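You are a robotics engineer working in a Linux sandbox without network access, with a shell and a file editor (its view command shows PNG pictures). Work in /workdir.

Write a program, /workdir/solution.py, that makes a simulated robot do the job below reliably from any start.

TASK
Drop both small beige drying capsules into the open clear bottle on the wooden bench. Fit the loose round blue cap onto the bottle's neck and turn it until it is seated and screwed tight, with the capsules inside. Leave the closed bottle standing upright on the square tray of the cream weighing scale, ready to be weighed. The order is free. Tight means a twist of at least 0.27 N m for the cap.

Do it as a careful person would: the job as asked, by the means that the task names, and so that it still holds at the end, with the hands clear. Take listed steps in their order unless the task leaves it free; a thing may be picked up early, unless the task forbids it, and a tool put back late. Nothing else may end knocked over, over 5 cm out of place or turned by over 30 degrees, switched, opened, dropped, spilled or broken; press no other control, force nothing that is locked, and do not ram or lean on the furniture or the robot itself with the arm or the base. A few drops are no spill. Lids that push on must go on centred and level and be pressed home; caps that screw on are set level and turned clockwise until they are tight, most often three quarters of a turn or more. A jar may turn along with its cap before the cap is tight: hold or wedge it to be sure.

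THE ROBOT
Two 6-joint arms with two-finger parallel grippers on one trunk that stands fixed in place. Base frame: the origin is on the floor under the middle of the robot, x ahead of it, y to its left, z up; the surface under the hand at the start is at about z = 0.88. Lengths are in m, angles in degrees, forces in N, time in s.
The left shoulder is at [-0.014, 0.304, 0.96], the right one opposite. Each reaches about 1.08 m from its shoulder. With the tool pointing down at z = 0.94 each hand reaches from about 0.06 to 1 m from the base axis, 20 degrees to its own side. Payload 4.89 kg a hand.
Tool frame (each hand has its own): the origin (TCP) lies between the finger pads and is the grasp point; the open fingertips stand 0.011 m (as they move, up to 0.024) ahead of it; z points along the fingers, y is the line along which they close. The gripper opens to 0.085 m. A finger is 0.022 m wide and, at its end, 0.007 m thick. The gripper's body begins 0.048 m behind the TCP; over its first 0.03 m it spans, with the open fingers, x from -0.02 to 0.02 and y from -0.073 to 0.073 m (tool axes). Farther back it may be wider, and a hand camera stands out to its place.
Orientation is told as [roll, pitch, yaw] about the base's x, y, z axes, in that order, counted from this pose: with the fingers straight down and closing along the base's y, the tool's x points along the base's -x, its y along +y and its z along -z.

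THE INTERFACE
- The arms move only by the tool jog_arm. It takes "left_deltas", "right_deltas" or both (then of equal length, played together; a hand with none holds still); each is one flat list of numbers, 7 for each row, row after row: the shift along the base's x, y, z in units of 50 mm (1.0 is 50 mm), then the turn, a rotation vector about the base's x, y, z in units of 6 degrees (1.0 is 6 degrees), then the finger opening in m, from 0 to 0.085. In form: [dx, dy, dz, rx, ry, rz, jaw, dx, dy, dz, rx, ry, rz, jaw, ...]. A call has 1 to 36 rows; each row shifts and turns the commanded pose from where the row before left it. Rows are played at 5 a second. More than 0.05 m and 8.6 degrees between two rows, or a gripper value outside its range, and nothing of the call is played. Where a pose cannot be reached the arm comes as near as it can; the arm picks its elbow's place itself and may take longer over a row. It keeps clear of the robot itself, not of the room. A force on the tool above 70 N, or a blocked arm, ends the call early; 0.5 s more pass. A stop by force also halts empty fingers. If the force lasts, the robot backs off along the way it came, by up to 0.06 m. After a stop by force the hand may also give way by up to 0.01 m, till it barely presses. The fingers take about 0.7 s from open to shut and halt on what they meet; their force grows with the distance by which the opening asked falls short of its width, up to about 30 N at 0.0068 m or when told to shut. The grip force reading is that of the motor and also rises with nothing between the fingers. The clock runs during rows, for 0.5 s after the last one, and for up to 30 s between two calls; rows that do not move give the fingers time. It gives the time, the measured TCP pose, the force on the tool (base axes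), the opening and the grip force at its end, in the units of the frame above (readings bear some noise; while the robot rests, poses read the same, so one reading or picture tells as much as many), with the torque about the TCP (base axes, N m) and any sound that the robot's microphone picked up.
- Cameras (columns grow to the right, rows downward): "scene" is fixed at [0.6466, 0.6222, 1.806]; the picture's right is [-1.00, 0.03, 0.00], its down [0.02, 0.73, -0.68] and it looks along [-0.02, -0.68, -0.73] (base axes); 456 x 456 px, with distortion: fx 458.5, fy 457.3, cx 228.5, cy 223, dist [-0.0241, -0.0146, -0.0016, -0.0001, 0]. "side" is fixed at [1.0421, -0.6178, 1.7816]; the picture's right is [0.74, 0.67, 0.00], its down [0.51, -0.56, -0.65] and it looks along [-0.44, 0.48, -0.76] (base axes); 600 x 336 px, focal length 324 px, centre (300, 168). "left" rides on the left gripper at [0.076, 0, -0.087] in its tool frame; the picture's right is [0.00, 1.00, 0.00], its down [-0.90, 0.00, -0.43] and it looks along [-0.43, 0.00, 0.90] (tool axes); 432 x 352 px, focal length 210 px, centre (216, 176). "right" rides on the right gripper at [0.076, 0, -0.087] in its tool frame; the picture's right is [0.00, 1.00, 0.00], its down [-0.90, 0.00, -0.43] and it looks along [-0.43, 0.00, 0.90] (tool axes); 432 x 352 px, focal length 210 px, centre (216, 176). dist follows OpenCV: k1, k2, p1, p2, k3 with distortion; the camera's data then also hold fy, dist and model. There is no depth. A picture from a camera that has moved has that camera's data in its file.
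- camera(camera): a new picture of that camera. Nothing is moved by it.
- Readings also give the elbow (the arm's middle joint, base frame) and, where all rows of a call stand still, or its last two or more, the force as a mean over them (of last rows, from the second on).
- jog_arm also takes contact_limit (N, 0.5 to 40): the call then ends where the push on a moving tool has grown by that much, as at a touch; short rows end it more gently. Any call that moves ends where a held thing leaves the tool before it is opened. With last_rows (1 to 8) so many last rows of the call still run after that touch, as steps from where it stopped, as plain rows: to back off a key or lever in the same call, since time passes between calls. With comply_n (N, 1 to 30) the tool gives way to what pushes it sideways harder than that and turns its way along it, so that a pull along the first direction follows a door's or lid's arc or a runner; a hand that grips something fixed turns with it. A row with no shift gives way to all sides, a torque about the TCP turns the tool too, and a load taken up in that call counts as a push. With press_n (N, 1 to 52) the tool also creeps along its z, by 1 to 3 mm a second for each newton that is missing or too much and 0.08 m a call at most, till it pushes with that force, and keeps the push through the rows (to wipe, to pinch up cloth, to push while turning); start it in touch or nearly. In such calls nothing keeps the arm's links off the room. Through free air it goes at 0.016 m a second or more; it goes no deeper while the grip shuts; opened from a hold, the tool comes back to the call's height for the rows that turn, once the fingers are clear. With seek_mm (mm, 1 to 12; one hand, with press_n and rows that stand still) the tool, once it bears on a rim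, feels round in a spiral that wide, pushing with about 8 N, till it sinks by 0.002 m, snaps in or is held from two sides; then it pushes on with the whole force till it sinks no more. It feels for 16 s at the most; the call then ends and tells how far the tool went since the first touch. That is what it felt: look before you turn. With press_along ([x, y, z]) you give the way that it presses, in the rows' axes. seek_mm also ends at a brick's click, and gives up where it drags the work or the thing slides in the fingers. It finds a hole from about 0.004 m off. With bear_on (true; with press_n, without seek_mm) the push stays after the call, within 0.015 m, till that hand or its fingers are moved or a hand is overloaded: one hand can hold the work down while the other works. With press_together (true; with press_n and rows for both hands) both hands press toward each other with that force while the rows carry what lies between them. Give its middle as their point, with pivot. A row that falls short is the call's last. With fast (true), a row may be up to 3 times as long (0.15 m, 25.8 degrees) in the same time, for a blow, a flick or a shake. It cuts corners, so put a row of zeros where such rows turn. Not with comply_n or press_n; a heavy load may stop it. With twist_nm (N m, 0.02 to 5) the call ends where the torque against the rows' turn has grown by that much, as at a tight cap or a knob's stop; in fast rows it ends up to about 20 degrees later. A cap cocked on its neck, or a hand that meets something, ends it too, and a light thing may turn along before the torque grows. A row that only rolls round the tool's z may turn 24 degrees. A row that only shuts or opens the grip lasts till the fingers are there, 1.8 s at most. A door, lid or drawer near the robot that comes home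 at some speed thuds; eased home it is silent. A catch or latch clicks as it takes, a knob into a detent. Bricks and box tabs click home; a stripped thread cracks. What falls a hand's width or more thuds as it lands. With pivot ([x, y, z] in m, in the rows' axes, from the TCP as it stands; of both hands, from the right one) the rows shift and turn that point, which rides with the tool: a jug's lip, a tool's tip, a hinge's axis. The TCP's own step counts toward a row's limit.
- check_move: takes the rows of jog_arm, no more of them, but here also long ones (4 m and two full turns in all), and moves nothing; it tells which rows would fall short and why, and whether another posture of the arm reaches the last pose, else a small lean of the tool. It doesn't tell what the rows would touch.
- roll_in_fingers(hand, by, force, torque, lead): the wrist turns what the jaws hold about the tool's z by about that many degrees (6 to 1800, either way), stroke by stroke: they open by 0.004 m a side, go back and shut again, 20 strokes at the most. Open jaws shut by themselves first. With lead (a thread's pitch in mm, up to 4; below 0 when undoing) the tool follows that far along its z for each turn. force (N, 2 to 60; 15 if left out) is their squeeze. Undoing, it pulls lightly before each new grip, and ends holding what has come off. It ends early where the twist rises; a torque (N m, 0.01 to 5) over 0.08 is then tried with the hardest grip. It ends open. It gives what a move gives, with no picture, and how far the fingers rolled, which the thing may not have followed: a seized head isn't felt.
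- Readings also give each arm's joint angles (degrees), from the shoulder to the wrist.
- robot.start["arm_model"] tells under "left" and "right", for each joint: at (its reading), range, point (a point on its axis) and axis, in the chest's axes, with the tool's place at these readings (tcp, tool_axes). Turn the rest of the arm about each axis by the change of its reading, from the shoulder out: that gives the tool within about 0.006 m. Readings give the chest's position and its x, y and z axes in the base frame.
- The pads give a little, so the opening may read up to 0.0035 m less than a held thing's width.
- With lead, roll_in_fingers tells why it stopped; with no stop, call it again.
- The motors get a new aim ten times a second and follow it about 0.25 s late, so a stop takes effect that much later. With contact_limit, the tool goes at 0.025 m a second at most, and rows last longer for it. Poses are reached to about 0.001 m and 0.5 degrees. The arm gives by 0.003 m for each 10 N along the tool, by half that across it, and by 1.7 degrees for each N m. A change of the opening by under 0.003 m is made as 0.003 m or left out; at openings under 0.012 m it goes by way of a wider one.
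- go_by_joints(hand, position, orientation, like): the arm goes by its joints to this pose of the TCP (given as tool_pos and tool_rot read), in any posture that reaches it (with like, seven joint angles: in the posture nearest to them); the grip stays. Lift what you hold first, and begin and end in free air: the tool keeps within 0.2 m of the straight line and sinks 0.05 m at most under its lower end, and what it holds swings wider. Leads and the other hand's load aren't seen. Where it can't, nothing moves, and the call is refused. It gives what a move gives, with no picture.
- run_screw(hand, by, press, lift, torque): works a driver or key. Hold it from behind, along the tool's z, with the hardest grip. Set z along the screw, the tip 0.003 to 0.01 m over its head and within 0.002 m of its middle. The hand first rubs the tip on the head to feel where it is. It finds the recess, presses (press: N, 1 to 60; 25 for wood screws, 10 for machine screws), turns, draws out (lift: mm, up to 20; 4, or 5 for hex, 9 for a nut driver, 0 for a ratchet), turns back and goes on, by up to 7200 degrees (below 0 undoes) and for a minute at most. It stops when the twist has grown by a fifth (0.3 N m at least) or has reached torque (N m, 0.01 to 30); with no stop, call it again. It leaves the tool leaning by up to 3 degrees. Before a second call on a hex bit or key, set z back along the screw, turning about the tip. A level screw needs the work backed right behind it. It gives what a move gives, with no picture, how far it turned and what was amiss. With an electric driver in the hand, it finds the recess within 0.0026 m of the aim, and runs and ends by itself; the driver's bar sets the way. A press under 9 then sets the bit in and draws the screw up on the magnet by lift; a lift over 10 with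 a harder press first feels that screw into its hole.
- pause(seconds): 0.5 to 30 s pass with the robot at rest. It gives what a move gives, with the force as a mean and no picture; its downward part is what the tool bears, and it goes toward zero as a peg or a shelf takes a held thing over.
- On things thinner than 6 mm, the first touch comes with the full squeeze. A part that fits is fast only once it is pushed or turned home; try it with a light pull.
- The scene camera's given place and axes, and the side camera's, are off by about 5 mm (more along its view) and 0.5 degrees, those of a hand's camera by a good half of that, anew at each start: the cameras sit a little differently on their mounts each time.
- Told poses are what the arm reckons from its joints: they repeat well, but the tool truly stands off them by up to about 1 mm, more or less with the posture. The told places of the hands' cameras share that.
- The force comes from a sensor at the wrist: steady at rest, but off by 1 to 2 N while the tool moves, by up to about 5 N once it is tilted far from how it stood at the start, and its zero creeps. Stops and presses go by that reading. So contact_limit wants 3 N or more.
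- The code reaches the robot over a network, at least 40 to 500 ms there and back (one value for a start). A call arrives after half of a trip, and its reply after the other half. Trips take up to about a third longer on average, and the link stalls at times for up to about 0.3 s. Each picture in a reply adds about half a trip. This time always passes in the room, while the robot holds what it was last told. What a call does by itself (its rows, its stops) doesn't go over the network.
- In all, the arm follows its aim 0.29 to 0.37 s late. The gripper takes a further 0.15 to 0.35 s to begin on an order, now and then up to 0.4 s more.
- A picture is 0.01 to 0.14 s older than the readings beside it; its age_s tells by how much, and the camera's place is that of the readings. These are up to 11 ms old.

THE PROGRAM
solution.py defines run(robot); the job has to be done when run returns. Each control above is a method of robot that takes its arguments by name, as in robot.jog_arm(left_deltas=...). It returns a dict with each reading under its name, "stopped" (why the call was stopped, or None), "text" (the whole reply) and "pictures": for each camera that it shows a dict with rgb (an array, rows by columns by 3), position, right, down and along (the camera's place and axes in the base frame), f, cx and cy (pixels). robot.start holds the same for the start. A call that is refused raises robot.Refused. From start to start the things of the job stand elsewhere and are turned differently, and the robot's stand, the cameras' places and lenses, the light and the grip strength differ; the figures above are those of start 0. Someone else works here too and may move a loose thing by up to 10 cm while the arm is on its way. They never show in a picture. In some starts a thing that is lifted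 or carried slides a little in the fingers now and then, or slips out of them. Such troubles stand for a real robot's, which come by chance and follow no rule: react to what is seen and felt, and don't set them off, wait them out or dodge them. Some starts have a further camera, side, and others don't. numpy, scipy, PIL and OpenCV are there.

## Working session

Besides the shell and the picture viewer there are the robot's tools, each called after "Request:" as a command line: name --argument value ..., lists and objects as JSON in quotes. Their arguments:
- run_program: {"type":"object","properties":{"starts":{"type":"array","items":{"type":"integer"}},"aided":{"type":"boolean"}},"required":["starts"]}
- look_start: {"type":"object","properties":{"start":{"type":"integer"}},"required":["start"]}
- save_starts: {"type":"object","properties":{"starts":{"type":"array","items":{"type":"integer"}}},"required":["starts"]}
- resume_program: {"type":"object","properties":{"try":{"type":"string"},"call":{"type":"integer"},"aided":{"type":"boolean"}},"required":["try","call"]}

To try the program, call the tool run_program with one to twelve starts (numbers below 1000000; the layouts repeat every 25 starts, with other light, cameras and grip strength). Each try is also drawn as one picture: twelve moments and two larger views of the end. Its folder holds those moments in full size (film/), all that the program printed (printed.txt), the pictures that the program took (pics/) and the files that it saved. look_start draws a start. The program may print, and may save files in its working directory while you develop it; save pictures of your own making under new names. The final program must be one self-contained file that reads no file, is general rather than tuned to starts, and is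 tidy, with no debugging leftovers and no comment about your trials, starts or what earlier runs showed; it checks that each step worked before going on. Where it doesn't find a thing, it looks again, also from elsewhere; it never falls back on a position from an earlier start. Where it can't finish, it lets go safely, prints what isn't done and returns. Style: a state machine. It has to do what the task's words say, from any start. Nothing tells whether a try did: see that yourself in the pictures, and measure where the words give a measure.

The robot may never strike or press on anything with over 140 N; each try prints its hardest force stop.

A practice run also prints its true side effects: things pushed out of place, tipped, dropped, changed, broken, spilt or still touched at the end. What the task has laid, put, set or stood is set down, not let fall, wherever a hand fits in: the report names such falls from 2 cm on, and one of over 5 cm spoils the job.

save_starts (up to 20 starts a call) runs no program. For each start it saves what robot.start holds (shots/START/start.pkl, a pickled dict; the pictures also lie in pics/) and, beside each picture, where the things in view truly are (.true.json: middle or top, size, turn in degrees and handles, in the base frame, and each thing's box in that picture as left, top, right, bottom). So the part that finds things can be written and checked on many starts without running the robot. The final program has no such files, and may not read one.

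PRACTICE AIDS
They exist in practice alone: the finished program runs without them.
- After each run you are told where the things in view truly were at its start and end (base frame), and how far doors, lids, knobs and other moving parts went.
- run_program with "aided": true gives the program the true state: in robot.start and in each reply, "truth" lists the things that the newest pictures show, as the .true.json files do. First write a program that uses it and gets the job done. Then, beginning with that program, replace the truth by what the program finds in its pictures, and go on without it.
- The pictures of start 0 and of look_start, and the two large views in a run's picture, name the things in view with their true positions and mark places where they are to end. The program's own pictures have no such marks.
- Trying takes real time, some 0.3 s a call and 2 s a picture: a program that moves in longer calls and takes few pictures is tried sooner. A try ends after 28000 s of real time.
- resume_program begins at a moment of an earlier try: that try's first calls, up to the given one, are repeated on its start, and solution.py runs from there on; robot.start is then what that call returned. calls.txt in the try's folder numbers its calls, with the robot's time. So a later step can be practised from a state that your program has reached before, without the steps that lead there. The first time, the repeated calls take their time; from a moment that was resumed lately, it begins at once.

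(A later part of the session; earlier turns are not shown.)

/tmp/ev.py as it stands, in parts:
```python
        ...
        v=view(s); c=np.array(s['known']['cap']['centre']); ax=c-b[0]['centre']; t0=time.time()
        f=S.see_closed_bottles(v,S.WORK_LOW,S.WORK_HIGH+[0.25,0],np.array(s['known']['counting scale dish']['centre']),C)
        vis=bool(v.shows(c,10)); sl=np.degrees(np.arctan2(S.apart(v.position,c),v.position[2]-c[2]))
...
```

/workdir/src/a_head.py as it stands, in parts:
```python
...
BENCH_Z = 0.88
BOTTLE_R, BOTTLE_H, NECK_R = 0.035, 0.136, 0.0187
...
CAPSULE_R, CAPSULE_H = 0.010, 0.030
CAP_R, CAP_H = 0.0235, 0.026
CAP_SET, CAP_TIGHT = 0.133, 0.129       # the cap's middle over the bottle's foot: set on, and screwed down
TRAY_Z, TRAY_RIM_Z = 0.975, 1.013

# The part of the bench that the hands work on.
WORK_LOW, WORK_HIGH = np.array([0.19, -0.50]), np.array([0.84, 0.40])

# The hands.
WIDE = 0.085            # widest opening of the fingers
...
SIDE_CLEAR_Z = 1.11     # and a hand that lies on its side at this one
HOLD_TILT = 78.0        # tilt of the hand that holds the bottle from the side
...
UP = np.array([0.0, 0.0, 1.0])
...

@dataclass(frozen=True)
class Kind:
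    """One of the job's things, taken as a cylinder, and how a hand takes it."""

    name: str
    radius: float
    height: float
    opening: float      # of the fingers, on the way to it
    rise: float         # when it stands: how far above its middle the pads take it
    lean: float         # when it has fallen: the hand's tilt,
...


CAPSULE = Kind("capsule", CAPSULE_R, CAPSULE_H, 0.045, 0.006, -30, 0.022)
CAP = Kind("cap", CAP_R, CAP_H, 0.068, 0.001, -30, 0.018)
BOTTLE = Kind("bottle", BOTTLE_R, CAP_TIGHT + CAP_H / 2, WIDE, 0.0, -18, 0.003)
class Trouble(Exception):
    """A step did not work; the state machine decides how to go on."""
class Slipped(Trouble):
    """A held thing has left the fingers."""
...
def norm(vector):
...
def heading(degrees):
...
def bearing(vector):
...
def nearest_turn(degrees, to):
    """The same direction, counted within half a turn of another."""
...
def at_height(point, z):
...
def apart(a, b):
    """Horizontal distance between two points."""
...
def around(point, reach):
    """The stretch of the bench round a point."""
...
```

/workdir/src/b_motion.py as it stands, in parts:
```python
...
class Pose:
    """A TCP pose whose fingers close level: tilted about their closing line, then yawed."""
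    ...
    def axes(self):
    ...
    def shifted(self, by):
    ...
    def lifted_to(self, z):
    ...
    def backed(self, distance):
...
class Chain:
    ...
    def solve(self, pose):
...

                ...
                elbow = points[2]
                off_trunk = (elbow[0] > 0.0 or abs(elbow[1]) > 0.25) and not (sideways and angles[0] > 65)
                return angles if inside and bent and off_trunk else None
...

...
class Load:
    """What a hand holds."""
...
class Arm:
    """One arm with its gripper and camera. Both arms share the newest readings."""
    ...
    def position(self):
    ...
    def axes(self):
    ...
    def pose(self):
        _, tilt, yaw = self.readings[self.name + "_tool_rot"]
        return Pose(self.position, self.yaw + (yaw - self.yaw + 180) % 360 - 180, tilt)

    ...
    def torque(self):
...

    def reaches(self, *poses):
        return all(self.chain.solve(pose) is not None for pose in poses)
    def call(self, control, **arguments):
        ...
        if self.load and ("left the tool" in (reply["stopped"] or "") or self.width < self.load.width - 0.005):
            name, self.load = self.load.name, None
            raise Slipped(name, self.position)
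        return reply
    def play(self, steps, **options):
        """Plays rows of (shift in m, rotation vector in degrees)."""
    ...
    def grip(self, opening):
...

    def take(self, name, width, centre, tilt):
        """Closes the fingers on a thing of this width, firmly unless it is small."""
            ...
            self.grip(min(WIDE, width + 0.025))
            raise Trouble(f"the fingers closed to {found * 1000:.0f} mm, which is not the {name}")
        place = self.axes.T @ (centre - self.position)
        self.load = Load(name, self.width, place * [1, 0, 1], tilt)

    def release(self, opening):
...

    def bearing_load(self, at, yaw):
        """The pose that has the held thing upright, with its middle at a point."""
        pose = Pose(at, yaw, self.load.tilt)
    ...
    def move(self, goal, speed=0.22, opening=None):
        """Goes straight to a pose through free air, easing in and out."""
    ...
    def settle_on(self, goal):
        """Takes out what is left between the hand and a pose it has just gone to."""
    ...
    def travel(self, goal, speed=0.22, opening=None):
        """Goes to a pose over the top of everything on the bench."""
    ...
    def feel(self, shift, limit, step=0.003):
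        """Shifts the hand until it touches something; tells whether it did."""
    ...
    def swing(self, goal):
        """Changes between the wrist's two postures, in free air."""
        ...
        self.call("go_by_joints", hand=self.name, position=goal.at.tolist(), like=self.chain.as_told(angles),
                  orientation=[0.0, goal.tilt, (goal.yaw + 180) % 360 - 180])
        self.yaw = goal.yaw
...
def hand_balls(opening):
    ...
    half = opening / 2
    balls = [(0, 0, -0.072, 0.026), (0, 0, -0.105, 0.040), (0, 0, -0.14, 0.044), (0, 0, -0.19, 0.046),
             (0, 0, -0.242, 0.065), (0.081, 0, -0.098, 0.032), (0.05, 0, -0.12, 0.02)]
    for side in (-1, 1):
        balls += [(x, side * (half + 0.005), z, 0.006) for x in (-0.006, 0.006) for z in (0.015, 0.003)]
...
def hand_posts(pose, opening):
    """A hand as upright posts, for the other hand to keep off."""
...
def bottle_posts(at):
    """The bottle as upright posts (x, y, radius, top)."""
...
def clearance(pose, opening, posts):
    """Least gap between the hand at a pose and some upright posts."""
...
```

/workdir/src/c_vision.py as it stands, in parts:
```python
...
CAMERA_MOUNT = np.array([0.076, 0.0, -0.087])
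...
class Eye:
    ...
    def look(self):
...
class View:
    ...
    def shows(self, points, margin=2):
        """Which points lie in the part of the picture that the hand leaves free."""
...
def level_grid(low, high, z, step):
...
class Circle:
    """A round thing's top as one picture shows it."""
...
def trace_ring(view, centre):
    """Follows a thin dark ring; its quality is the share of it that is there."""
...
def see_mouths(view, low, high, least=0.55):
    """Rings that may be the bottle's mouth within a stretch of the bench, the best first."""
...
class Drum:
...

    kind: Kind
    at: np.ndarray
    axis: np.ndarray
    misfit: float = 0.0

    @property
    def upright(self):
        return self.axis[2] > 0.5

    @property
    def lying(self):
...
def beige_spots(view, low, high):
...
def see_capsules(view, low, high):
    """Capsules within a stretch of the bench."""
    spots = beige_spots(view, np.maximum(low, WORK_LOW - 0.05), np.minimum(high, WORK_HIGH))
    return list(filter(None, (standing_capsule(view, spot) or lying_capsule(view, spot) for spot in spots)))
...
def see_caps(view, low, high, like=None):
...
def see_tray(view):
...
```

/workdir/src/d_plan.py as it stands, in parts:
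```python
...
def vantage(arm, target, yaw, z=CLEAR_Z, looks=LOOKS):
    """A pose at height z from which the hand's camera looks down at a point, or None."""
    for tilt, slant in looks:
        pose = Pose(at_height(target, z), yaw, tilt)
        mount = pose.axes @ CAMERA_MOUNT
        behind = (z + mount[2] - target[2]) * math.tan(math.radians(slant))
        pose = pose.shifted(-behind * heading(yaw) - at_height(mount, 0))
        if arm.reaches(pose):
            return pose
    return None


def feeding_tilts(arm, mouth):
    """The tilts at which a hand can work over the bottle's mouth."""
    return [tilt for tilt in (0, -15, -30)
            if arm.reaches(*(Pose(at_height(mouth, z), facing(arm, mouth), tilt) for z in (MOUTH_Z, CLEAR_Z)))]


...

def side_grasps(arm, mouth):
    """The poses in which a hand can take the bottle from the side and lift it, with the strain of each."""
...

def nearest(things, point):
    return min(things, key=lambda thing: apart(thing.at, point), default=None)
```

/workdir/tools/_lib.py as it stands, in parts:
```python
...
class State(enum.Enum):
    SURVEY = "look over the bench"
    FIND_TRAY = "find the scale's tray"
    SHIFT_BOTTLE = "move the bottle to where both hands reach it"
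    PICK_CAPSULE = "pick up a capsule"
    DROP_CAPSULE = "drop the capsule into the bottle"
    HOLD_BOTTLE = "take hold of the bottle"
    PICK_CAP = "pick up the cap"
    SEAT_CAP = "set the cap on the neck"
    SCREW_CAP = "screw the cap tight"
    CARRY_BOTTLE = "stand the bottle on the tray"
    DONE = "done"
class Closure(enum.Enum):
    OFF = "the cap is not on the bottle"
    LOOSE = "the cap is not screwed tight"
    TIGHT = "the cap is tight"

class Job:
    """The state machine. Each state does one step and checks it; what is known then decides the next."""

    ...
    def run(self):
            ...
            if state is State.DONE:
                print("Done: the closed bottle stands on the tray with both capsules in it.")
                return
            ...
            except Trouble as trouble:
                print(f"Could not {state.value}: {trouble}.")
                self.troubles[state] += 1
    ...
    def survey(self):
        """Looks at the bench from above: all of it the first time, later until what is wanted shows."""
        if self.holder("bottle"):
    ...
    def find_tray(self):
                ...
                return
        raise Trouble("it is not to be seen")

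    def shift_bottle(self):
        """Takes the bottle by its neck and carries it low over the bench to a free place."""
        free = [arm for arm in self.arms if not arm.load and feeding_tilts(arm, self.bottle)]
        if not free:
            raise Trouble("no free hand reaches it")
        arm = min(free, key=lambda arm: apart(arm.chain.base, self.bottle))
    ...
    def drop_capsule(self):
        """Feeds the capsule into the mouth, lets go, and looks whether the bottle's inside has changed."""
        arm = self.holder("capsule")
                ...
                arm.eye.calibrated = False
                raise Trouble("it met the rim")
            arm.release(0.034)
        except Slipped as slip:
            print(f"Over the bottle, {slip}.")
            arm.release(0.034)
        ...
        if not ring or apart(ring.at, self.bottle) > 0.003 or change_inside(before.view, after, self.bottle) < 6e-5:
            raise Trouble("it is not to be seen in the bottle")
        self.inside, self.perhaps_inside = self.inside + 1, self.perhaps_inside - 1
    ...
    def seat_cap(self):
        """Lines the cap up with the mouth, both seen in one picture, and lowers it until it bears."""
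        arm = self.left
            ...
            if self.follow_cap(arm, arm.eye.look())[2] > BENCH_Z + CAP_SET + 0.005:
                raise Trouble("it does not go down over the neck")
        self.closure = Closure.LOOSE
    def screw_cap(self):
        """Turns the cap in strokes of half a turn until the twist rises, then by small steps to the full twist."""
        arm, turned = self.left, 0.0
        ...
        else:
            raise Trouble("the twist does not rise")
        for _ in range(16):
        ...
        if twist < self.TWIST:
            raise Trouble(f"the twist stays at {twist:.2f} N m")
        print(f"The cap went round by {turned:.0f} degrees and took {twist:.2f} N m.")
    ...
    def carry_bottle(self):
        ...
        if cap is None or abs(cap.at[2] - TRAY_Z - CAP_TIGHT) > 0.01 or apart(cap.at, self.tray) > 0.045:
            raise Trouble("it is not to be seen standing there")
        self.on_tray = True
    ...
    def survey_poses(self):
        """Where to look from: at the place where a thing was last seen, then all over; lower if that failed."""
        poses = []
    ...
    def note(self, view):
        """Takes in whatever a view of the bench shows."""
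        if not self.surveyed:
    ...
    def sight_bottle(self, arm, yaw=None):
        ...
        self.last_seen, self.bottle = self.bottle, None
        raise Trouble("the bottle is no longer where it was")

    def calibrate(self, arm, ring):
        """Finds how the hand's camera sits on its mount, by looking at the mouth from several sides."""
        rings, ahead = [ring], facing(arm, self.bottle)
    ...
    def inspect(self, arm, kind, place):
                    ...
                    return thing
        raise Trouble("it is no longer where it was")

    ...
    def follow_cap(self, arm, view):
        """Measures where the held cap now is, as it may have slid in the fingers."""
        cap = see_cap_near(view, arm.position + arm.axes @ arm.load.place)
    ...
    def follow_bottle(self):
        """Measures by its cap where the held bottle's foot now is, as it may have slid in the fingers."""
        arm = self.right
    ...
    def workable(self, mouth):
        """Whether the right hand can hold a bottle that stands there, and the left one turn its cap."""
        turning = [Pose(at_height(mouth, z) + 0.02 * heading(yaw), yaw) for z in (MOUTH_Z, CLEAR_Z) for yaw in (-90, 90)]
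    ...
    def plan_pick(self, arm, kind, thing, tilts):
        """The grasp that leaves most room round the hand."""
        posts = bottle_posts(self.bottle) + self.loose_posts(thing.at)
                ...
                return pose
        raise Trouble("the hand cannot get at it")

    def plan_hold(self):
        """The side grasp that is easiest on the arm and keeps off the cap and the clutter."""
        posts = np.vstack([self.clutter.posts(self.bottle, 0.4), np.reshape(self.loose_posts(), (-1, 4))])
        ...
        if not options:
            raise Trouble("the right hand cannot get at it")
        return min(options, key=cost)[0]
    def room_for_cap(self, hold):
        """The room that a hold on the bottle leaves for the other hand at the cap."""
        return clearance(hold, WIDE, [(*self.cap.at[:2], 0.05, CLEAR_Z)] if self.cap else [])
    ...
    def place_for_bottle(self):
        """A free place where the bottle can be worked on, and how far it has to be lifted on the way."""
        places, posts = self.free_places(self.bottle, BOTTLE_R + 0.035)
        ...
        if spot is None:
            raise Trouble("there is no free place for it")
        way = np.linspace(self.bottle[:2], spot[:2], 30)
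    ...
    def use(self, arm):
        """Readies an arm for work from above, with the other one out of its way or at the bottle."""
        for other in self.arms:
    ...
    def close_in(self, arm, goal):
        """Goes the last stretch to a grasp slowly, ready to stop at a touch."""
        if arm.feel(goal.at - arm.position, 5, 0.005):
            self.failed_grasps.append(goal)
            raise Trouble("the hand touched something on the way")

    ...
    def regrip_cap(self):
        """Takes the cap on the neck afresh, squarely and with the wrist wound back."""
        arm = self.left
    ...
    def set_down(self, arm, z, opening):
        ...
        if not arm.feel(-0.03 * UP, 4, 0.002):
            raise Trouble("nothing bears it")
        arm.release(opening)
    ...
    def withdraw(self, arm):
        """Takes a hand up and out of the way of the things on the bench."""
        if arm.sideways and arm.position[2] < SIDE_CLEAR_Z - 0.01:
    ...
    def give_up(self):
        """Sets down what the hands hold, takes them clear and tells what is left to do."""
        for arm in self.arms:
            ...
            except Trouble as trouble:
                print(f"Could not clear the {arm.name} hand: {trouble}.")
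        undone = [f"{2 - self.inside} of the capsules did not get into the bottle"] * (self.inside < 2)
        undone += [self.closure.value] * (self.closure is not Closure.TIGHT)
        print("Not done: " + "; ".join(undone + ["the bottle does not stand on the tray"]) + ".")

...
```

```bash
cd /workdir; sed -i "s/np.array(s\['known'\]\['counting scale dish'\]\['centre'\])/np.array(pickle.load(open(d+'\/rec.pkl','rb'))[-1]['job']['tray'])/" /tmp/ev.py; python3 /tmp/ev.py | sed 's/np.float64//g; s/np.True_/T/g; s/np.False_/F/g'
```

```text
8:148_l slant 37 side 174 [(T, (0.7), 2.1, 2.6, -3)] 0.2s
8:152_l slant 22 side 135 [(T, (1.3), 0.2, 4.2, -3)] 0.2s
8:161_r slant 23 side -71 [(T, (1.1), 3.7, 2.4, -1)] 0.1s
8:170_l slant 37 side 174 [(T, (0.5), 2.8, 2.9, -1)] 0.2s
8:172_l slant 46 side 109 [(F, (1.8), 89.6, 87.2, 32)] 0.1s
8:179_l slant 39 side -175 [(T, (0.7), 1.3, 3.3, -1)] 0.2s
8:181_l slant 24 side 155 [(T, (0.8), 1.0, 2.9, -1)] 0.2s
8:183_l slant 23 side 91 [(T, (1.2), 1.2, 5.4, 5)] 0.1s
8:193_r slant 39 side -120 [(T, (0.9), 4.1, 0.7, 3)] 0.1s
8:195_r slant 25 side -90 [(T, (0.9), 5.1, 3.1, 5)] 0.1s
8:197_r slant 24 side -29 [(T, (0.6), 3.0, 3.3, -2)] 0.1s
8:204_l slant 37 side 174 [(T, (0.6), 2.8, 3.5, -5)] 0.2s
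8:206_l slant 33 side -179 [(T, (0.8), 1.4, 5.2, -2)] 0.1s
8:208_l slant 18 side 135 [(T, (1.2), 2.3, 3.6, 0)] 0.1s
8:214_r slant 33 side -116 [(T, (1.0), 3.3, 1.1, 2)] 0.1s
8:216_r slant 19 side -71 [(T, (0.8), 3.3, 4.5, -2)] 0.1s
8:225_l slant 37 side 174 [(T, (0.6), 2.3, 3.1, -4)] 0.2s
8:229_l slant 44 side 137 [] 0.1s
8:233_l slant 39 side -168 [(T, (0.9), 0.7, 3.8, -2)] 0.2s
8:235_l slant 21 side 164 [(T, (0.8), 0.3, 3.3, -1)] 0.2s
8:238_l slant 18 side 87 [] 0.1s
8:243_r slant 45 side -73 [] 0.1s
8:247_r slant 39 side -127 [(T, (0.8), 3.5, 1.0, 3)] 0.1s
8:249_r slant 22 side -100 [(T, (0.9), 3.8, 1.0, 1)] 0.1s
8:252_r slant 19 side -25 [] 0.1s
8:258_l slant 37 side 174 [(T, (0.5), 2.5, 2.8, -4)] 0.2s
8:260_l slant 36 side 171 [(T, (1.1), 1.6, 10.8, -11)] 0.2s
8:262_l slant 25 side 131 [(T, (1.0), 1.0, 3.2, -2)] 0.1s
8:264_l slant 29 side 107 [] 0.1s
12:153_r slant 39 side -177 [(T, (0.3), 5.4, 6.4, 2)] 0.1s
12:159_l slant 38 side 124 [(T, (1.0), 0.6, 2.9, 0)] 0.1s
12:161_l slant 33 side 120 [(T, (1.2), 0.6, 4.1, -3)] 0.2s
12:169_r slant 43 side -173 [(T, (0.4), 7.8, 9.1, 2)] 0.1s
12:174_r slant 39 side -177 [(T, (0.4), 6.1, 3.4, -2)] 0.1s
12:188_l slant 32 side 129 [(T, (0.8), 0.5, 2.4, 0)] 0.1s
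12:208_r slant 39 side -177 [(T, (0.3), 5.7, 2.1, -3)] 0.1s
12:215_l slant 31 side 128 [(T, (0.8), 0.6, 2.9, -1)] 0.2s
12:221_r slant 43 side 175 [(T, (0.4), 9.3, 6.2, -3)] 0.2s
12:223_r slant 40 side -176 [(T, (0.4), 9.1, 5.4, -3)] 0.3s
12:228_r slant 39 side -177 [(T, (0.2), 6.1, 6.2, 1)] 0.2s
12:242_l slant 33 side 137 [(T, (0.6), 0.8, 3.7, -2)] 0.1s
12:262_r slant 39 side -177 [(T, (0.3), 5.7, 2.3, -3)] 0.1s
12:267_l slant 38 side 119 [(T, (1.1), 0.4, 4.6, -4)] 0.1s
12:269_l slant 34 side 111 [(T, (1.0), 0.8, 2.4, 0)] 0.1s
```

```bash
cd /workdir; python3 - <<'E'
import json,glob,collections,numpy as np
D=collections.defaultdict(list)
for f in sorted(glob.glob('shots/*/pics/000_scene.true.json'))[:25]:
    j=json.load(open(f)); T=j if isinstance(j,list) else j.get('things',j)
    for t in T: D[t['name']].append(t)
for n,T in D.items():
    k='centre' if 'centre' in T[0] else 'top' if 'top' in T[0] else None
    P=np.array([t[k] for t in T if k in t]) if k else None
    print(n,len(T),k,T[0].get('size'),P.min(0).round(2),P.max(0).round(2))
E
ls runs/009_start12/film
```

```text
desiccant capsule 50 centre [0.02, 0.02, 0.03] [ 0.26 -0.37  0.9 ] [0.64 0.24 0.9 ]
sample bottle 25 centre [0.07, 0.07, 0.136] [ 0.29 -0.19  0.95] [0.75 0.17 0.95]
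counting scale dish 25 top [0.17, 0.17] [ 0.87 -0.22  0.98] [ 0.97 -0.12  0.98]
cap 24 centre [0.047, 0.047, 0.026] [0.32 0.07 0.89] [0.55 0.24 0.89]
ground spacer 19 centre [0.045, 0.03, 0.012] [0.49 0.08 0.89] [0.72 0.25 0.89]
hex bolt 50 centre [0.057, 0.015, 0.017] [ 0.48 -0.36  0.89] [ 0.7  -0.12  0.89]
sanding block 22 centre [0.11, 0.062, 0.03] [0.41 0.19 0.9 ] [0.64 0.36 0.9 ]
large nut 50 centre [0.035, 0.03, 0.016] [ 0.49 -0.15  0.89] [0.73 0.   0.89]
battery pack 7 centre [0.072, 0.11, 0.058] [ 0.58 -0.59  0.91] [ 0.68 -0.38  0.91]
square nut blank 10 centre [0.032, 0.032, 0.01] [0.55 0.38 0.88] [0.66 0.48 0.88]
thickness gauge switch 4 centre None [0.87 0.13 1.06] [0.92 0.13 1.06]
hand tapper crank 1 centre None [0.91 0.35 1.13] [0.91 0.35 1.13]
thickness gauge lever 1 centre None [0.93 0.07 1.15] [0.93 0.07 1.15]
thickness gauge plunger 1 centre None [0.91 0.13 1.02] [0.91 0.13 1.02]
counting scale piece dial 5 centre None [ 0.7  -0.31  0.92] [ 0.75 -0.21  0.92]
counting scale zero button 4 centre None [ 0.7  -0.2   0.93] [ 0.76 -0.14  0.93]
counting scale switch 1 centre None [ 0.82 -0.26  0.92] [ 0.82 -0.26  0.92]
00_0s.png
01_24s.png
02_54s.png
03_74s.png
04_102s.png
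05_129s.png
06_164s.png
07_223s.png
08_280s.png
09_330s.png
10_414s.png
11_492s.png
```

View /workdir/start0/pics/000_scene.png

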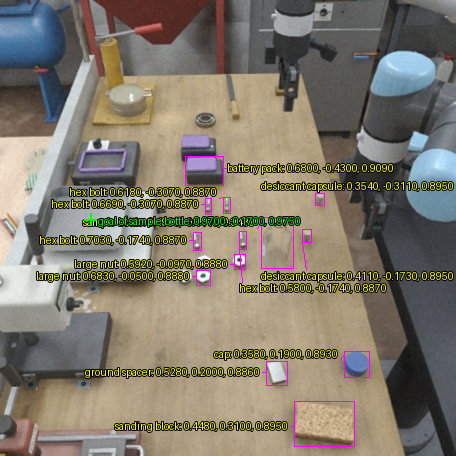

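```bash
cd /workdir; python3 - <<'E'
p='src/b_motion.py'; s=open(p).read()
def rep(a,b):
    global s
    assert s.count(a)==1,a
    s=s.replace(a,b)
rep('''    name: str
    width: float            # the fingers' opening on it
    place: np.ndarray       # its middle, in the tool frame
    tilt: float             # the hand's tilt at which it is upright
''','''    kind: Kind
    width: float            # the fingers' opening on it
    place: np.ndarray       # a point on its axis, in the tool frame
    tilt: float             # the hand's tilt at which it can be set down
    below: float            # how far its underside then is under that point
''')
rep("self.yaw + (yaw - self.yaw + 180) % 360 - 180, tilt)","nearest_turn(yaw, self.yaw), tilt)")
rep("(goal.yaw + 180) % 360 - 180]","nearest_turn(goal.yaw, 0)]")
rep('''            name, self.load = self.load.name, None
            raise Slipped(name, self.position)''','''            kind, self.load = self.load.kind, None
            raise Slipped(kind, self.position)''')
rep('''    def take(self, name, width, centre, tilt):''','''    def take(self, kind, width, point, tilt, below=0.0):''')
rep("which is not the {name}","which is not the {kind.name}")
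rep('''        place = self.axes.T @ (centre - self.position)
        self.load = Load(name, self.width, place * [1, 0, 1], tilt)
''','''        place = self.axes.T @ (point - self.position)
        self.load = Load(kind, self.width, place * [1, 0, 1], tilt, below)
''')
rep('''    def bearing_load(self, at, yaw):
        """The pose that has the held thing upright, with its middle at a point."""''','''    def bearing_load(self, at, yaw):
        """The pose that has the held thing at a point, ready to be set down."""''')
rep('''    def reaches(self, *poses):''','''    @property
    def load_at(self):
        return self.position + self.axes @ self.load.place

    def reaches(self, *poses):''')
rep('''    balls = [(0, 0, -0.072, 0.026), (0, 0, -0.105, 0.040), (0, 0, -0.14, 0.044), (0, 0, -0.19, 0.046),
             (0, 0, -0.242, 0.065), (0.081, 0, -0.098, 0.032), (0.05, 0, -0.12, 0.02)]
''','''    balls = [(0, 0, -0.072, 0.026), (0, 0, -0.125, 0.050), (0, 0, -0.19, 0.046), (0, 0, -0.242, 0.065),
             (0.081, 0, -0.098, 0.032), (0.05, 0, -0.12, 0.02)]
    balls += [(*0.039 * heading(turn)[:2], -0.095, 0.012) for turn in range(0, 360, 30)]
''')
rep('''                off_trunk = (elbow[0] > 0.0 or abs(elbow[1]) > 0.25) and not (sideways and angles[0] > 65)''',
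'''                off_trunk = (elbow[0] > 0.0 or abs(elbow[1]) > 0.25) and not (sideways and angles[0] > 65)''')
open(p,'w').write(s)

p='src/d_plan.py'; s=open(p).read()
rep('''    """A pose at height z from which the hand's camera looks down at a point, or None."""
    for tilt, slant in looks:
        pose = Pose(at_height(target, z), yaw, tilt)
        mount = pose.axes @ CAMERA_MOUNT
        behind = (z + mount[2] - target[2]) * math.tan(math.radians(slant))
        pose = pose.shifted(-behind * heading(yaw) - at_height(mount, 0))
        if arm.reaches(pose):
            return pose
    return None
''','''    """A pose at height z from which the hand's camera looks down at a point, or None.

    The steepest look is taken that keeps the hand off the machines at the back of the bench.
    """
    found = None
    for tilt, slant in looks:
        pose = Pose(at_height(target, z), yaw, tilt)
        mount = pose.axes @ CAMERA_MOUNT
        behind = (z + mount[2] - target[2]) * math.tan(math.radians(slant))
        pose = pose.shifted(-behind * heading(yaw) - at_height(mount, 0))
        if arm.reaches(pose):
            found = pose
            if pose.at[0] < WORK_HIGH[0] - 0.04:
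                break
    return found
''')
rep('''def side_grasps(arm, mouth):''','''def fallen_grasp(arm, kind, middle, yaw):
    return Pose(middle, nearest_turn(yaw, facing(arm, middle)), kind.lean).backed(kind.lead)


def fallen_grasps(arm, thing):
    """Poses that lean over a fallen thing: from either end if it lies on its side, else from all round."""
    yaws = [bearing(-thing.axis), bearing(thing.axis)] if thing.lying else range(0, 360, 15)
    return [fallen_grasp(arm, thing.kind, thing.middle, yaw) for yaw in yaws]


def from_its_foot(grasp, thing):
    """Whether a grasp leans in from the wrong end, so that a quarter turn would stand the thing on its head."""
    return thing.kind is not CAPSULE and thing.axis @ heading(grasp.yaw) > 0.5


def side_grasps(arm, mouth):''')
rep('''def nearest(things, point):
    return min(things, key=lambda thing: apart(thing.at, point), default=None)
''','''def gap(point, posts):
    """Distance from a point to the nearest of some posts."""
    return np.min(np.linalg.norm(posts[:, :2] - point[:2], axis=1) - posts[:, 2], initial=1.0)
''')
open(p,'w').write(s)
E
cat > src/e_job.py <<'E'


# ---------------------------------------------------------------- the job

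class State(enum.Enum):
    SURVEY = "look over the bench"
    FIND_TRAY = "find the scale's tray"
    STAND_UP = "stand up what has fallen"
    SHIFT_BOTTLE = "move the bottle to a better place"
    PICK_CAPSULE = "pick up a capsule"
    DROP_CAPSULE = "drop the capsule into the bottle"
    HOLD_BOTTLE = "take hold of the bottle"
    PICK_CAP = "pick up the cap"
    SEAT_CAP = "set the cap on the neck"
    SCREW_CAP = "screw the cap tight"
    CARRY_BOTTLE = "stand the bottle on the tray"
    DONE = "done"


class Closure(enum.Enum):
    OFF = "the cap is not on the bottle"
    LOOSE = "the cap is not screwed tight"
    TIGHT = "the cap is tight"


class Job:
    """The state machine. Each state does one step and checks it; what is known then decides the next."""

    STEPS = 70              # in all
    TRIES = 6               # for each state
    TWIST = 0.45            # N m, well over what counts as tight

    def __init__(self, robot):
        readings = dict(robot.start)
        self.left = Arm(robot, "left", readings, Pose(np.array([0.36, 0.50, 1.20])))
        self.right = Arm(robot, "right", readings, Pose(np.array([0.38, -0.55, 1.20])))
        self.arms = (self.left, self.right)
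        self.clutter = Clutter()
        self.things = []                # loose things as last seen
        self.bottle = None              # its mouth, while it is known to stand on the bench
        self.tray = None                # the middle of its floor
        self.last_seen = None           # where to look first for a thing that is missing
        self.inside = 0                 # capsules in the bottle
        self.perhaps_inside = 0         # capsules let go over it, but seen neither in it nor beside it
        self.closure, self.turned = Closure.OFF, 0.0
        self.surveyed = self.cap_before_hold = self.bottle_in_way = self.on_tray = False
        self.empty_surveys, self.failed_grasps, self.troubles = 0, [], dict.fromkeys(State, 0)

    def run(self):
        for _ in range(self.STEPS):
            state = self.next_state()
            if state is State.DONE:
                print("Done: the closed bottle stands on the tray with both capsules in it.")
                return
            try:
                getattr(self, state.name.lower())()
            except Trouble as trouble:
                print(f"Could not {state.value}: {trouble}.")
                self.troubles[state] += 1
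                self.recover(state, trouble)
                if self.troubles[state] >= self.TRIES:
                    break
        self.give_up()

    def next_state(self):
        if self.on_tray:
            return State.DONE
        wanted = self.wanted()
        thing = self.known(wanted)
        if not self.surveyed or (wanted and not thing):
            return State.SURVEY
        if wanted is BOTTLE:
            return State.STAND_UP
        if self.tray is None:
            return State.FIND_TRAY
        if self.holder(CAPSULE):
            return State.DROP_CAPSULE
        if self.bottle_in_way or not (self.holding_bottle or self.workable(self.bottle)):
            return State.SHIFT_BOTTLE
        if thing and not thing.upright:
            return State.STAND_UP
        if wanted is CAPSULE:
            return State.PICK_CAPSULE
        if wanted is CAP and (self.holding_bottle or self.cap_before_hold):
            return State.PICK_CAP
        if not self.holding_bottle:
            return State.HOLD_BOTTLE
        return {Closure.OFF: State.SEAT_CAP, Closure.LOOSE: State.SCREW_CAP}.get(self.closure, State.CARRY_BOTTLE)

    # ------------------------------------------------------------ states

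    def survey(self):
        """Looks at the bench from above: all of it the first time, later until what is wanted shows."""
        self.let_go_of_bottle()
        for arm, pose in self.survey_poses():
            self.use(arm)
            arm.travel(pose, opening=None if arm.load else WIDE)
            self.note(arm.eye.look())
            if self.surveyed and self.next_state() is not State.SURVEY:
                break
        self.surveyed = True
        if self.next_state() is not State.SURVEY:
            self.empty_surveys = 0
        elif self.wanted() is CAPSULE and self.perhaps_inside and self.empty_surveys:
            self.inside, self.perhaps_inside, self.empty_surveys = self.inside + 1, self.perhaps_inside - 1, 0
        else:
            self.empty_surveys += 1
            raise Trouble(f"no {self.wanted().name} is to be seen")

    def find_tray(self):
        arm = self.right
        self.use(arm)
        for x, y, tilt in ((0.70, -0.18, -35), (0.62, -0.18, -35), (0.72, -0.30, -30), (0.66, -0.02, -35)):
            arm.travel(Pose(np.array([x, y, 1.22]), 0, tilt), opening=None if arm.load else WIDE)
            self.tray = see_tray(arm.eye.look())
            if self.tray is not None:
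                return
        raise Trouble("it is not to be seen")

    def stand_up(self):
        """Looks at a thing that has fallen, and sets it down at a free place a quarter turn nearer to upright.

        One that can only be taken from its foot is laid down elsewhere first.
        """
        self.let_go_of_bottle()
        thing = self.known(self.wanted())
        kind, arms = thing.kind, self.arms_that_see(thing)
        arm = arms[self.troubles[State.STAND_UP] // 2 % len(arms)]
        thing = self.inspect(arm, thing)
        if thing.upright:
            if kind is BOTTLE:
                self.forget(thing)
                self.bottle, self.on_tray = at_height(thing.at, MOUTH_Z), thing.at[2] > TRAY_Z + BOTTLE_H / 2
            return
        thing, grasp = self.pick(arm, thing)
        down, below = self.place_for_fallen(arm, thing, grasp)
        arm.travel(down.lifted_to(CLEAR_Z) if down.tilt == grasp.tilt else replace(down.lifted_to(CLEAR_Z), tilt=grasp.tilt), 0.15)
        arm.move(down.lifted_to(CLEAR_Z))
        arm.load.tilt, arm.load.below = down.tilt, below
        self.set_down(arm, BENCH_Z)
        self.remember(Drum(kind, self.last_seen, heading(down.yaw + 180)))
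        arm.move(arm.pose.lifted_to(CLEAR_Z), 0.15)
        arm.move(replace(arm.pose, tilt=0))

    def shift_bottle(self):
        """Takes the bottle by its neck and carries it low over the bench to a free place."""
        self.let_go_of_bottle()
        in_way, self.bottle_in_way = self.bottle_in_way, False
        free = [arm for arm in self.arms if not arm.load and feeding_tilts(arm, self.bottle)]
        if not free:
            raise Trouble("no free hand reaches it")
        arm = min(free, key=lambda arm: apart(arm.chain.base, self.bottle))
        self.sight_bottle(arm)
        if self.workable(self.bottle) and not in_way:
            return
        spot, lift = self.place_for_bottle()
        neck = at_height(self.bottle, MOUTH_Z - 0.011)
        grasp = Pose(neck, facing(arm, neck), feeding_tilts(arm, neck)[0]).backed(PAD_AHEAD)
        arm.travel(grasp.shifted(0.04 * UP), opening=CAP.opening)
        self.check_mouth(arm)
        self.close_in(arm, grasp)
        arm.take(BOTTLE, 2 * (NECK_R if self.closure is Closure.OFF else CAP_R), at_height(neck, BENCH_Z), grasp.tilt)
        arm.move(grasp.shifted(lift * UP), 0.05)
        arm.move(arm.bearing_load(at_height(spot, BENCH_Z + lift), facing(arm, spot)), 0.08)
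        self.set_down(arm, BENCH_Z)
        self.bottle = at_height(spot, MOUTH_Z)
        arm.move(arm.pose.lifted_to(CLEAR_Z))
        self.sight_bottle(arm)

    def pick_capsule(self):
        capsule = self.known(CAPSULE)

        def stretch(arm):
            farthest = max(apart(arm.chain.base, capsule.at), apart(arm.chain.base, self.bottle))
            return farthest - 0.1 * arm.eye.calibrated

        arm = min(self.arms_that_see(capsule), key=stretch)
        self.sight_bottle(arm)
        capsule = self.inspect(arm, capsule)
        if capsule.upright:
            self.pick(arm, capsule)

    def drop_capsule(self):
        """Feeds the capsule into the mouth, lets go, and looks whether the bottle's inside has changed."""
        arm = self.holder(CAPSULE)
        before = self.sight_bottle(arm)
        lookout = arm.pose
        try:
            above = arm.bearing_load(self.bottle + (CAPSULE_H / 2 + 0.012) * UP, lookout.yaw)
            arm.move(above, 0.1)
            arm.settle_on(above)
            self.check_mouth(arm)
            if arm.feel(-0.018 * UP, 4):
                arm.eye.calibrated = False
                raise Trouble("it met the rim")
        except Slipped as slip:
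            print(f"Over the bottle, {slip}.")
        arm.release(0.034)
        self.last_seen = self.bottle
        self.perhaps_inside += 1
        arm.move(arm.pose.lifted_to(CLEAR_Z))
        arm.move(lookout)
        after = arm.eye.look()
        ring = trace_ring(after, self.bottle)
        if not ring or apart(ring.at, self.bottle) > 0.003 or change_inside(before.view, after, self.bottle) < 6e-5:
            raise Trouble("it is not to be seen in the bottle")
        self.inside, self.perhaps_inside = self.inside + 1, self.perhaps_inside - 1

    def hold_bottle(self):
        """The right hand takes the bottle from the side, while the left one's camera watches its top."""
        holder, watcher = self.right, self.left
        if not holder.sideways:
            self.park(watcher)
            holder.travel(replace(SIDE_REST, yaw=0, tilt=0), opening=WIDE)
            holder.swing(SIDE_REST)
        self.sight_bottle(watcher)
        grasp = self.plan_hold()
        if self.wanted() is CAP and self.room_for_cap(grasp) < 0:
            self.cap_before_hold = True
            return
        lookout = vantage(watcher, self.bottle, facing(watcher, self.bottle), 1.22, ((0, 20), *LOOKS[1:]))
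        watcher.travel(lookout or watcher.rest)
        outside = grasp.backed(STAND_OFF)
        holder.move(outside.lifted_to(SIDE_CLEAR_Z), opening=WIDE)
        self.check_mouth(watcher)
        holder.move(outside.shifted(0.04 * UP), 0.15)
        self.close_in(holder, outside)
        self.check_mouth(watcher)
        self.close_in(holder, grasp)
        holder.take(BOTTLE, 2 * BOTTLE_R, at_height(self.bottle, BENCH_Z), HOLD_TILT)

    def pick_cap(self):
        self.cap_before_hold = True
        cap = self.inspect(self.left, self.known(CAP))
        if cap.upright:
            self.pick(self.left, cap)

    def seat_cap(self):
        """Lines the cap up with the mouth, both seen in one picture, and lowers it until it bears."""
        arm = self.left
        self.follow_cap(self.sight_bottle(arm, 90).view)
        above = arm.bearing_load(self.bottle + (CAP_H / 2 + 0.008) * UP, 90)
        arm.move(above.shifted(0.008 * UP), 0.1)
        arm.move(above, 0.1)
        arm.settle_on(above)
        arm.feel(-0.034 * UP, 5, 0.002)
        if self.follow_cap(arm.eye.look())[2] > BENCH_Z + CAP_SET + 0.005:
            arm.play([(np.zeros(3), np.zeros(3))] * 4, press_n=8, seek_mm=4)
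            if self.follow_cap(arm.eye.look())[2] > BENCH_Z + CAP_SET + 0.005:
                raise Trouble("it does not go down over the neck")
        self.closure, self.turned = Closure.LOOSE, 0.0

    def screw_cap(self):
        """Turns the cap in strokes of half a turn until the twist rises, then by small steps to the full twist."""
        arm = self.left
        for stroke in range(7):
            if stroke or not arm.load or norm(arm.load.place - [0, 0, PAD_AHEAD]) > 0.003:
                self.regrip_cap()
            start, slack = arm.pose.yaw, arm.torque[2]
            stopped = arm.turn(-180, press_n=5, twist_nm=0.15)
            self.turned += start - arm.pose.yaw
            if stopped:
                break
        else:
            raise Trouble("the twist does not rise")
        if self.turned < 150 and self.troubles[State.SCREW_CAP] < 2:
            arm.turn(start - arm.pose.yaw + 15)
            self.closure = Closure.OFF
            raise Trouble("it binds at once, as if cocked on the neck")
        for _ in range(16):
            if arm.torque[2] - slack > self.TWIST:
                break
            arm.turn(-3)
        twist = arm.torque[2] - slack
        if twist < self.TWIST:
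            raise Trouble(f"the twist stays at {twist:.2f} N m")
        print(f"The cap went round by {self.turned:.0f} degrees and took {twist:.2f} N m.")
        arm.release(0.058)
        self.closure = Closure.TIGHT
        arm.move(arm.pose.lifted_to(CLEAR_Z))

    def carry_bottle(self):
        """Lifts the bottle over the tray's rim, sets it down in the middle and looks whether it stands there."""
        arm, height = self.right, TRAY_RIM_Z + 0.035
        self.park(self.left)
        arm.move(arm.bearing_load(at_height(arm.load_at, height), arm.pose.yaw), 0.12)
        foot = self.follow_bottle()
        if foot[2] < height - 0.015 and apart(foot, self.bottle) < 0.01:
            self.set_down(arm, BENCH_Z)
            raise Trouble("it slid in the fingers")
        yaw = 180 + bearing(self.tray - arm.chain.base) - 6
        for place in (self.tray + 0.22 * heading(yaw), self.tray):
            arm.move(arm.bearing_load(at_height(place, height), yaw), 0.12)
            self.follow_bottle()
        self.set_down(arm, TRAY_Z)
        self.bottle = None
        arm.move(arm.pose.backed(0.1), 0.1)
        cap = see_cap_near(arm.eye.look(), self.tray + CAP_TIGHT * UP)
        if cap is None or abs(cap.at[2] - TRAY_Z - CAP_TIGHT) > 0.01 or apart(cap.at, self.tray) > 0.045:
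            raise Trouble("it is not to be seen standing there")
        self.on_tray = True
        arm.move(arm.pose.shifted(0.08 * (heading(yaw) + UP)))

    # ------------------------------------------------------------ what is known

    @property
    def holding_bottle(self):
        return self.right.sideways and self.right.load is not None

    def holder(self, kind):
        return next((arm for arm in self.arms if arm.load and arm.load.kind is kind), None)

    def wanted(self):
        """The kind of thing that has to be found or fetched next, if any."""
        if self.bottle is None:
            return BOTTLE
        kind = CAPSULE if self.inside < 2 else CAP if self.closure is Closure.OFF else None
        return None if self.holder(kind) else kind

    def known(self, kind):
        """The surest sighting of a kind of thing, upright ones first, or None."""
        sightings = [thing for thing in self.things if thing.kind is kind]
        return min(sightings, key=lambda thing: (not thing.upright, thing.misfit), default=None)

    def sightings_of(self, thing):
        return [known for known in self.things
                if known.kind is thing.kind and apart(known.at, thing.at) < thing.kind.radius + 0.008]

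    def forget(self, thing):
        same = self.sightings_of(thing)
        self.things = [known for known in self.things if known not in same]

    def remember(self, thing):
        self.forget(thing)
        self.things.append(thing)

    # ------------------------------------------------------------ looking

    def see(self, kind, view, low, high, like=None):
        """The things of a kind that a view shows within a stretch of the bench, but not in the open bottle."""
        if kind is BOTTLE:
            return see_closed_bottles(view, low, high, self.tray, self.clutter)
        found = see_capsules(view, low, high) if kind is CAPSULE else see_caps(view, low, high, like)
        return [thing for thing in found if self.bottle is None or apart(thing.at, self.bottle) > BOTTLE_R + 0.005]

    def survey_poses(self):
        """Where to look from: at the place where a thing was last seen, then all over; lower if that failed."""
        poses = []
        if self.last_seen is not None:
            place = at_height(self.last_seen, BENCH_Z)
            arm = min(self.arms, key=lambda arm: apart(arm.chain.base, place))
            poses.append((arm, vantage(arm, place, facing(arm, place), 1.2)))
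        if self.empty_surveys % 2 == 0:
            places = [(0.34, 0.15, 1.26, 0), (0.55, 0.15, 1.26, 0), (0.66, 0.15, 1.24, -15)]
        else:
            places = [(x, 0.30, 1.17, 0) for x in (0.66, 0.5, 0.33)] + [(x, 0.07, 1.17, 0) for x in (0.33, 0.5, 0.66)]
        yaw = (0, -25, 25)[self.empty_surveys % 3]
        poses += [(self.left, Pose(np.array([x, y, z]), yaw, tilt)) for x, y, z, tilt in places]
        poses += [(self.right, Pose(np.array([x, -0.06 - y, z]), -yaw, tilt)) for x, y, z, tilt in places]
        return [(arm, pose) for arm, pose in poses if pose and arm.reaches(pose)]

    def note(self, view):
        """Takes in whatever a view of the bench shows."""
        kinds = [BOTTLE]
        if self.closure is Closure.OFF:
            kinds = [CAPSULE] * (self.inside < 2) + [CAP] * (not self.holder(CAP))
            rings = see_mouths(view, WORK_LOW, WORK_HIGH)
            if rings and (self.bottle is None or rings[0].quality > 0.8):
                self.bottle = rings[0].at
            if self.wanted() is CAP and self.see_closed_top(view, 0.02):
                self.closure, self.turned = Closure.LOOSE, 0.0
        for kind in kinds:
            for thing in self.see(kind, view, SEARCH_LOW, SEARCH_HIGH):
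                self.remember(min([thing] + self.sightings_of(thing), key=lambda sighting: sighting.misfit))
        if self.bottle is not None:
            self.things = [thing for thing in self.things if apart(thing.at, self.bottle) > BOTTLE_R + 0.005]
        if not self.surveyed:
            self.clutter.note(view)
            for thing in self.things:
                self.clutter.clear(thing.at, thing.kind.radius + 0.018)
            if self.bottle is not None:
                self.clutter.clear(self.bottle, BOTTLE_R + 0.03)

    def see_closed_top(self, view, reach):
        """The top of the closed bottle near where it stood, or None."""
        for bottle in self.see(BOTTLE, view, *around(self.bottle, reach)):
            if bottle.upright:
                return Circle(at_height(bottle.at, MOUTH_Z), CAP_R, 1.0, view)
        return None

    def sight_bottle(self, arm, yaw=None):
        """Looks at the mouth, or the cap on it, from just above, following it if it has moved."""
        self.use(arm)
        for turn in (0, 0, 45, -45, 0):
            pose = vantage(arm, self.bottle, (facing(arm, self.bottle) if yaw is None else yaw) + turn)
            if pose is None:
                continue
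            arm.travel(pose, 0.15 if arm.load else 0.22)
            view, is_open = arm.eye.look(), self.closure is Closure.OFF
            top = next(iter(see_mouths(view, *around(self.bottle, 0.14))), None) if is_open else self.see_closed_top(view, 0.14)
            if top:
                moved, self.bottle = apart(top.at, self.bottle), top.at
                if moved < 0.012 and (arm.eye.calibrated or not is_open):
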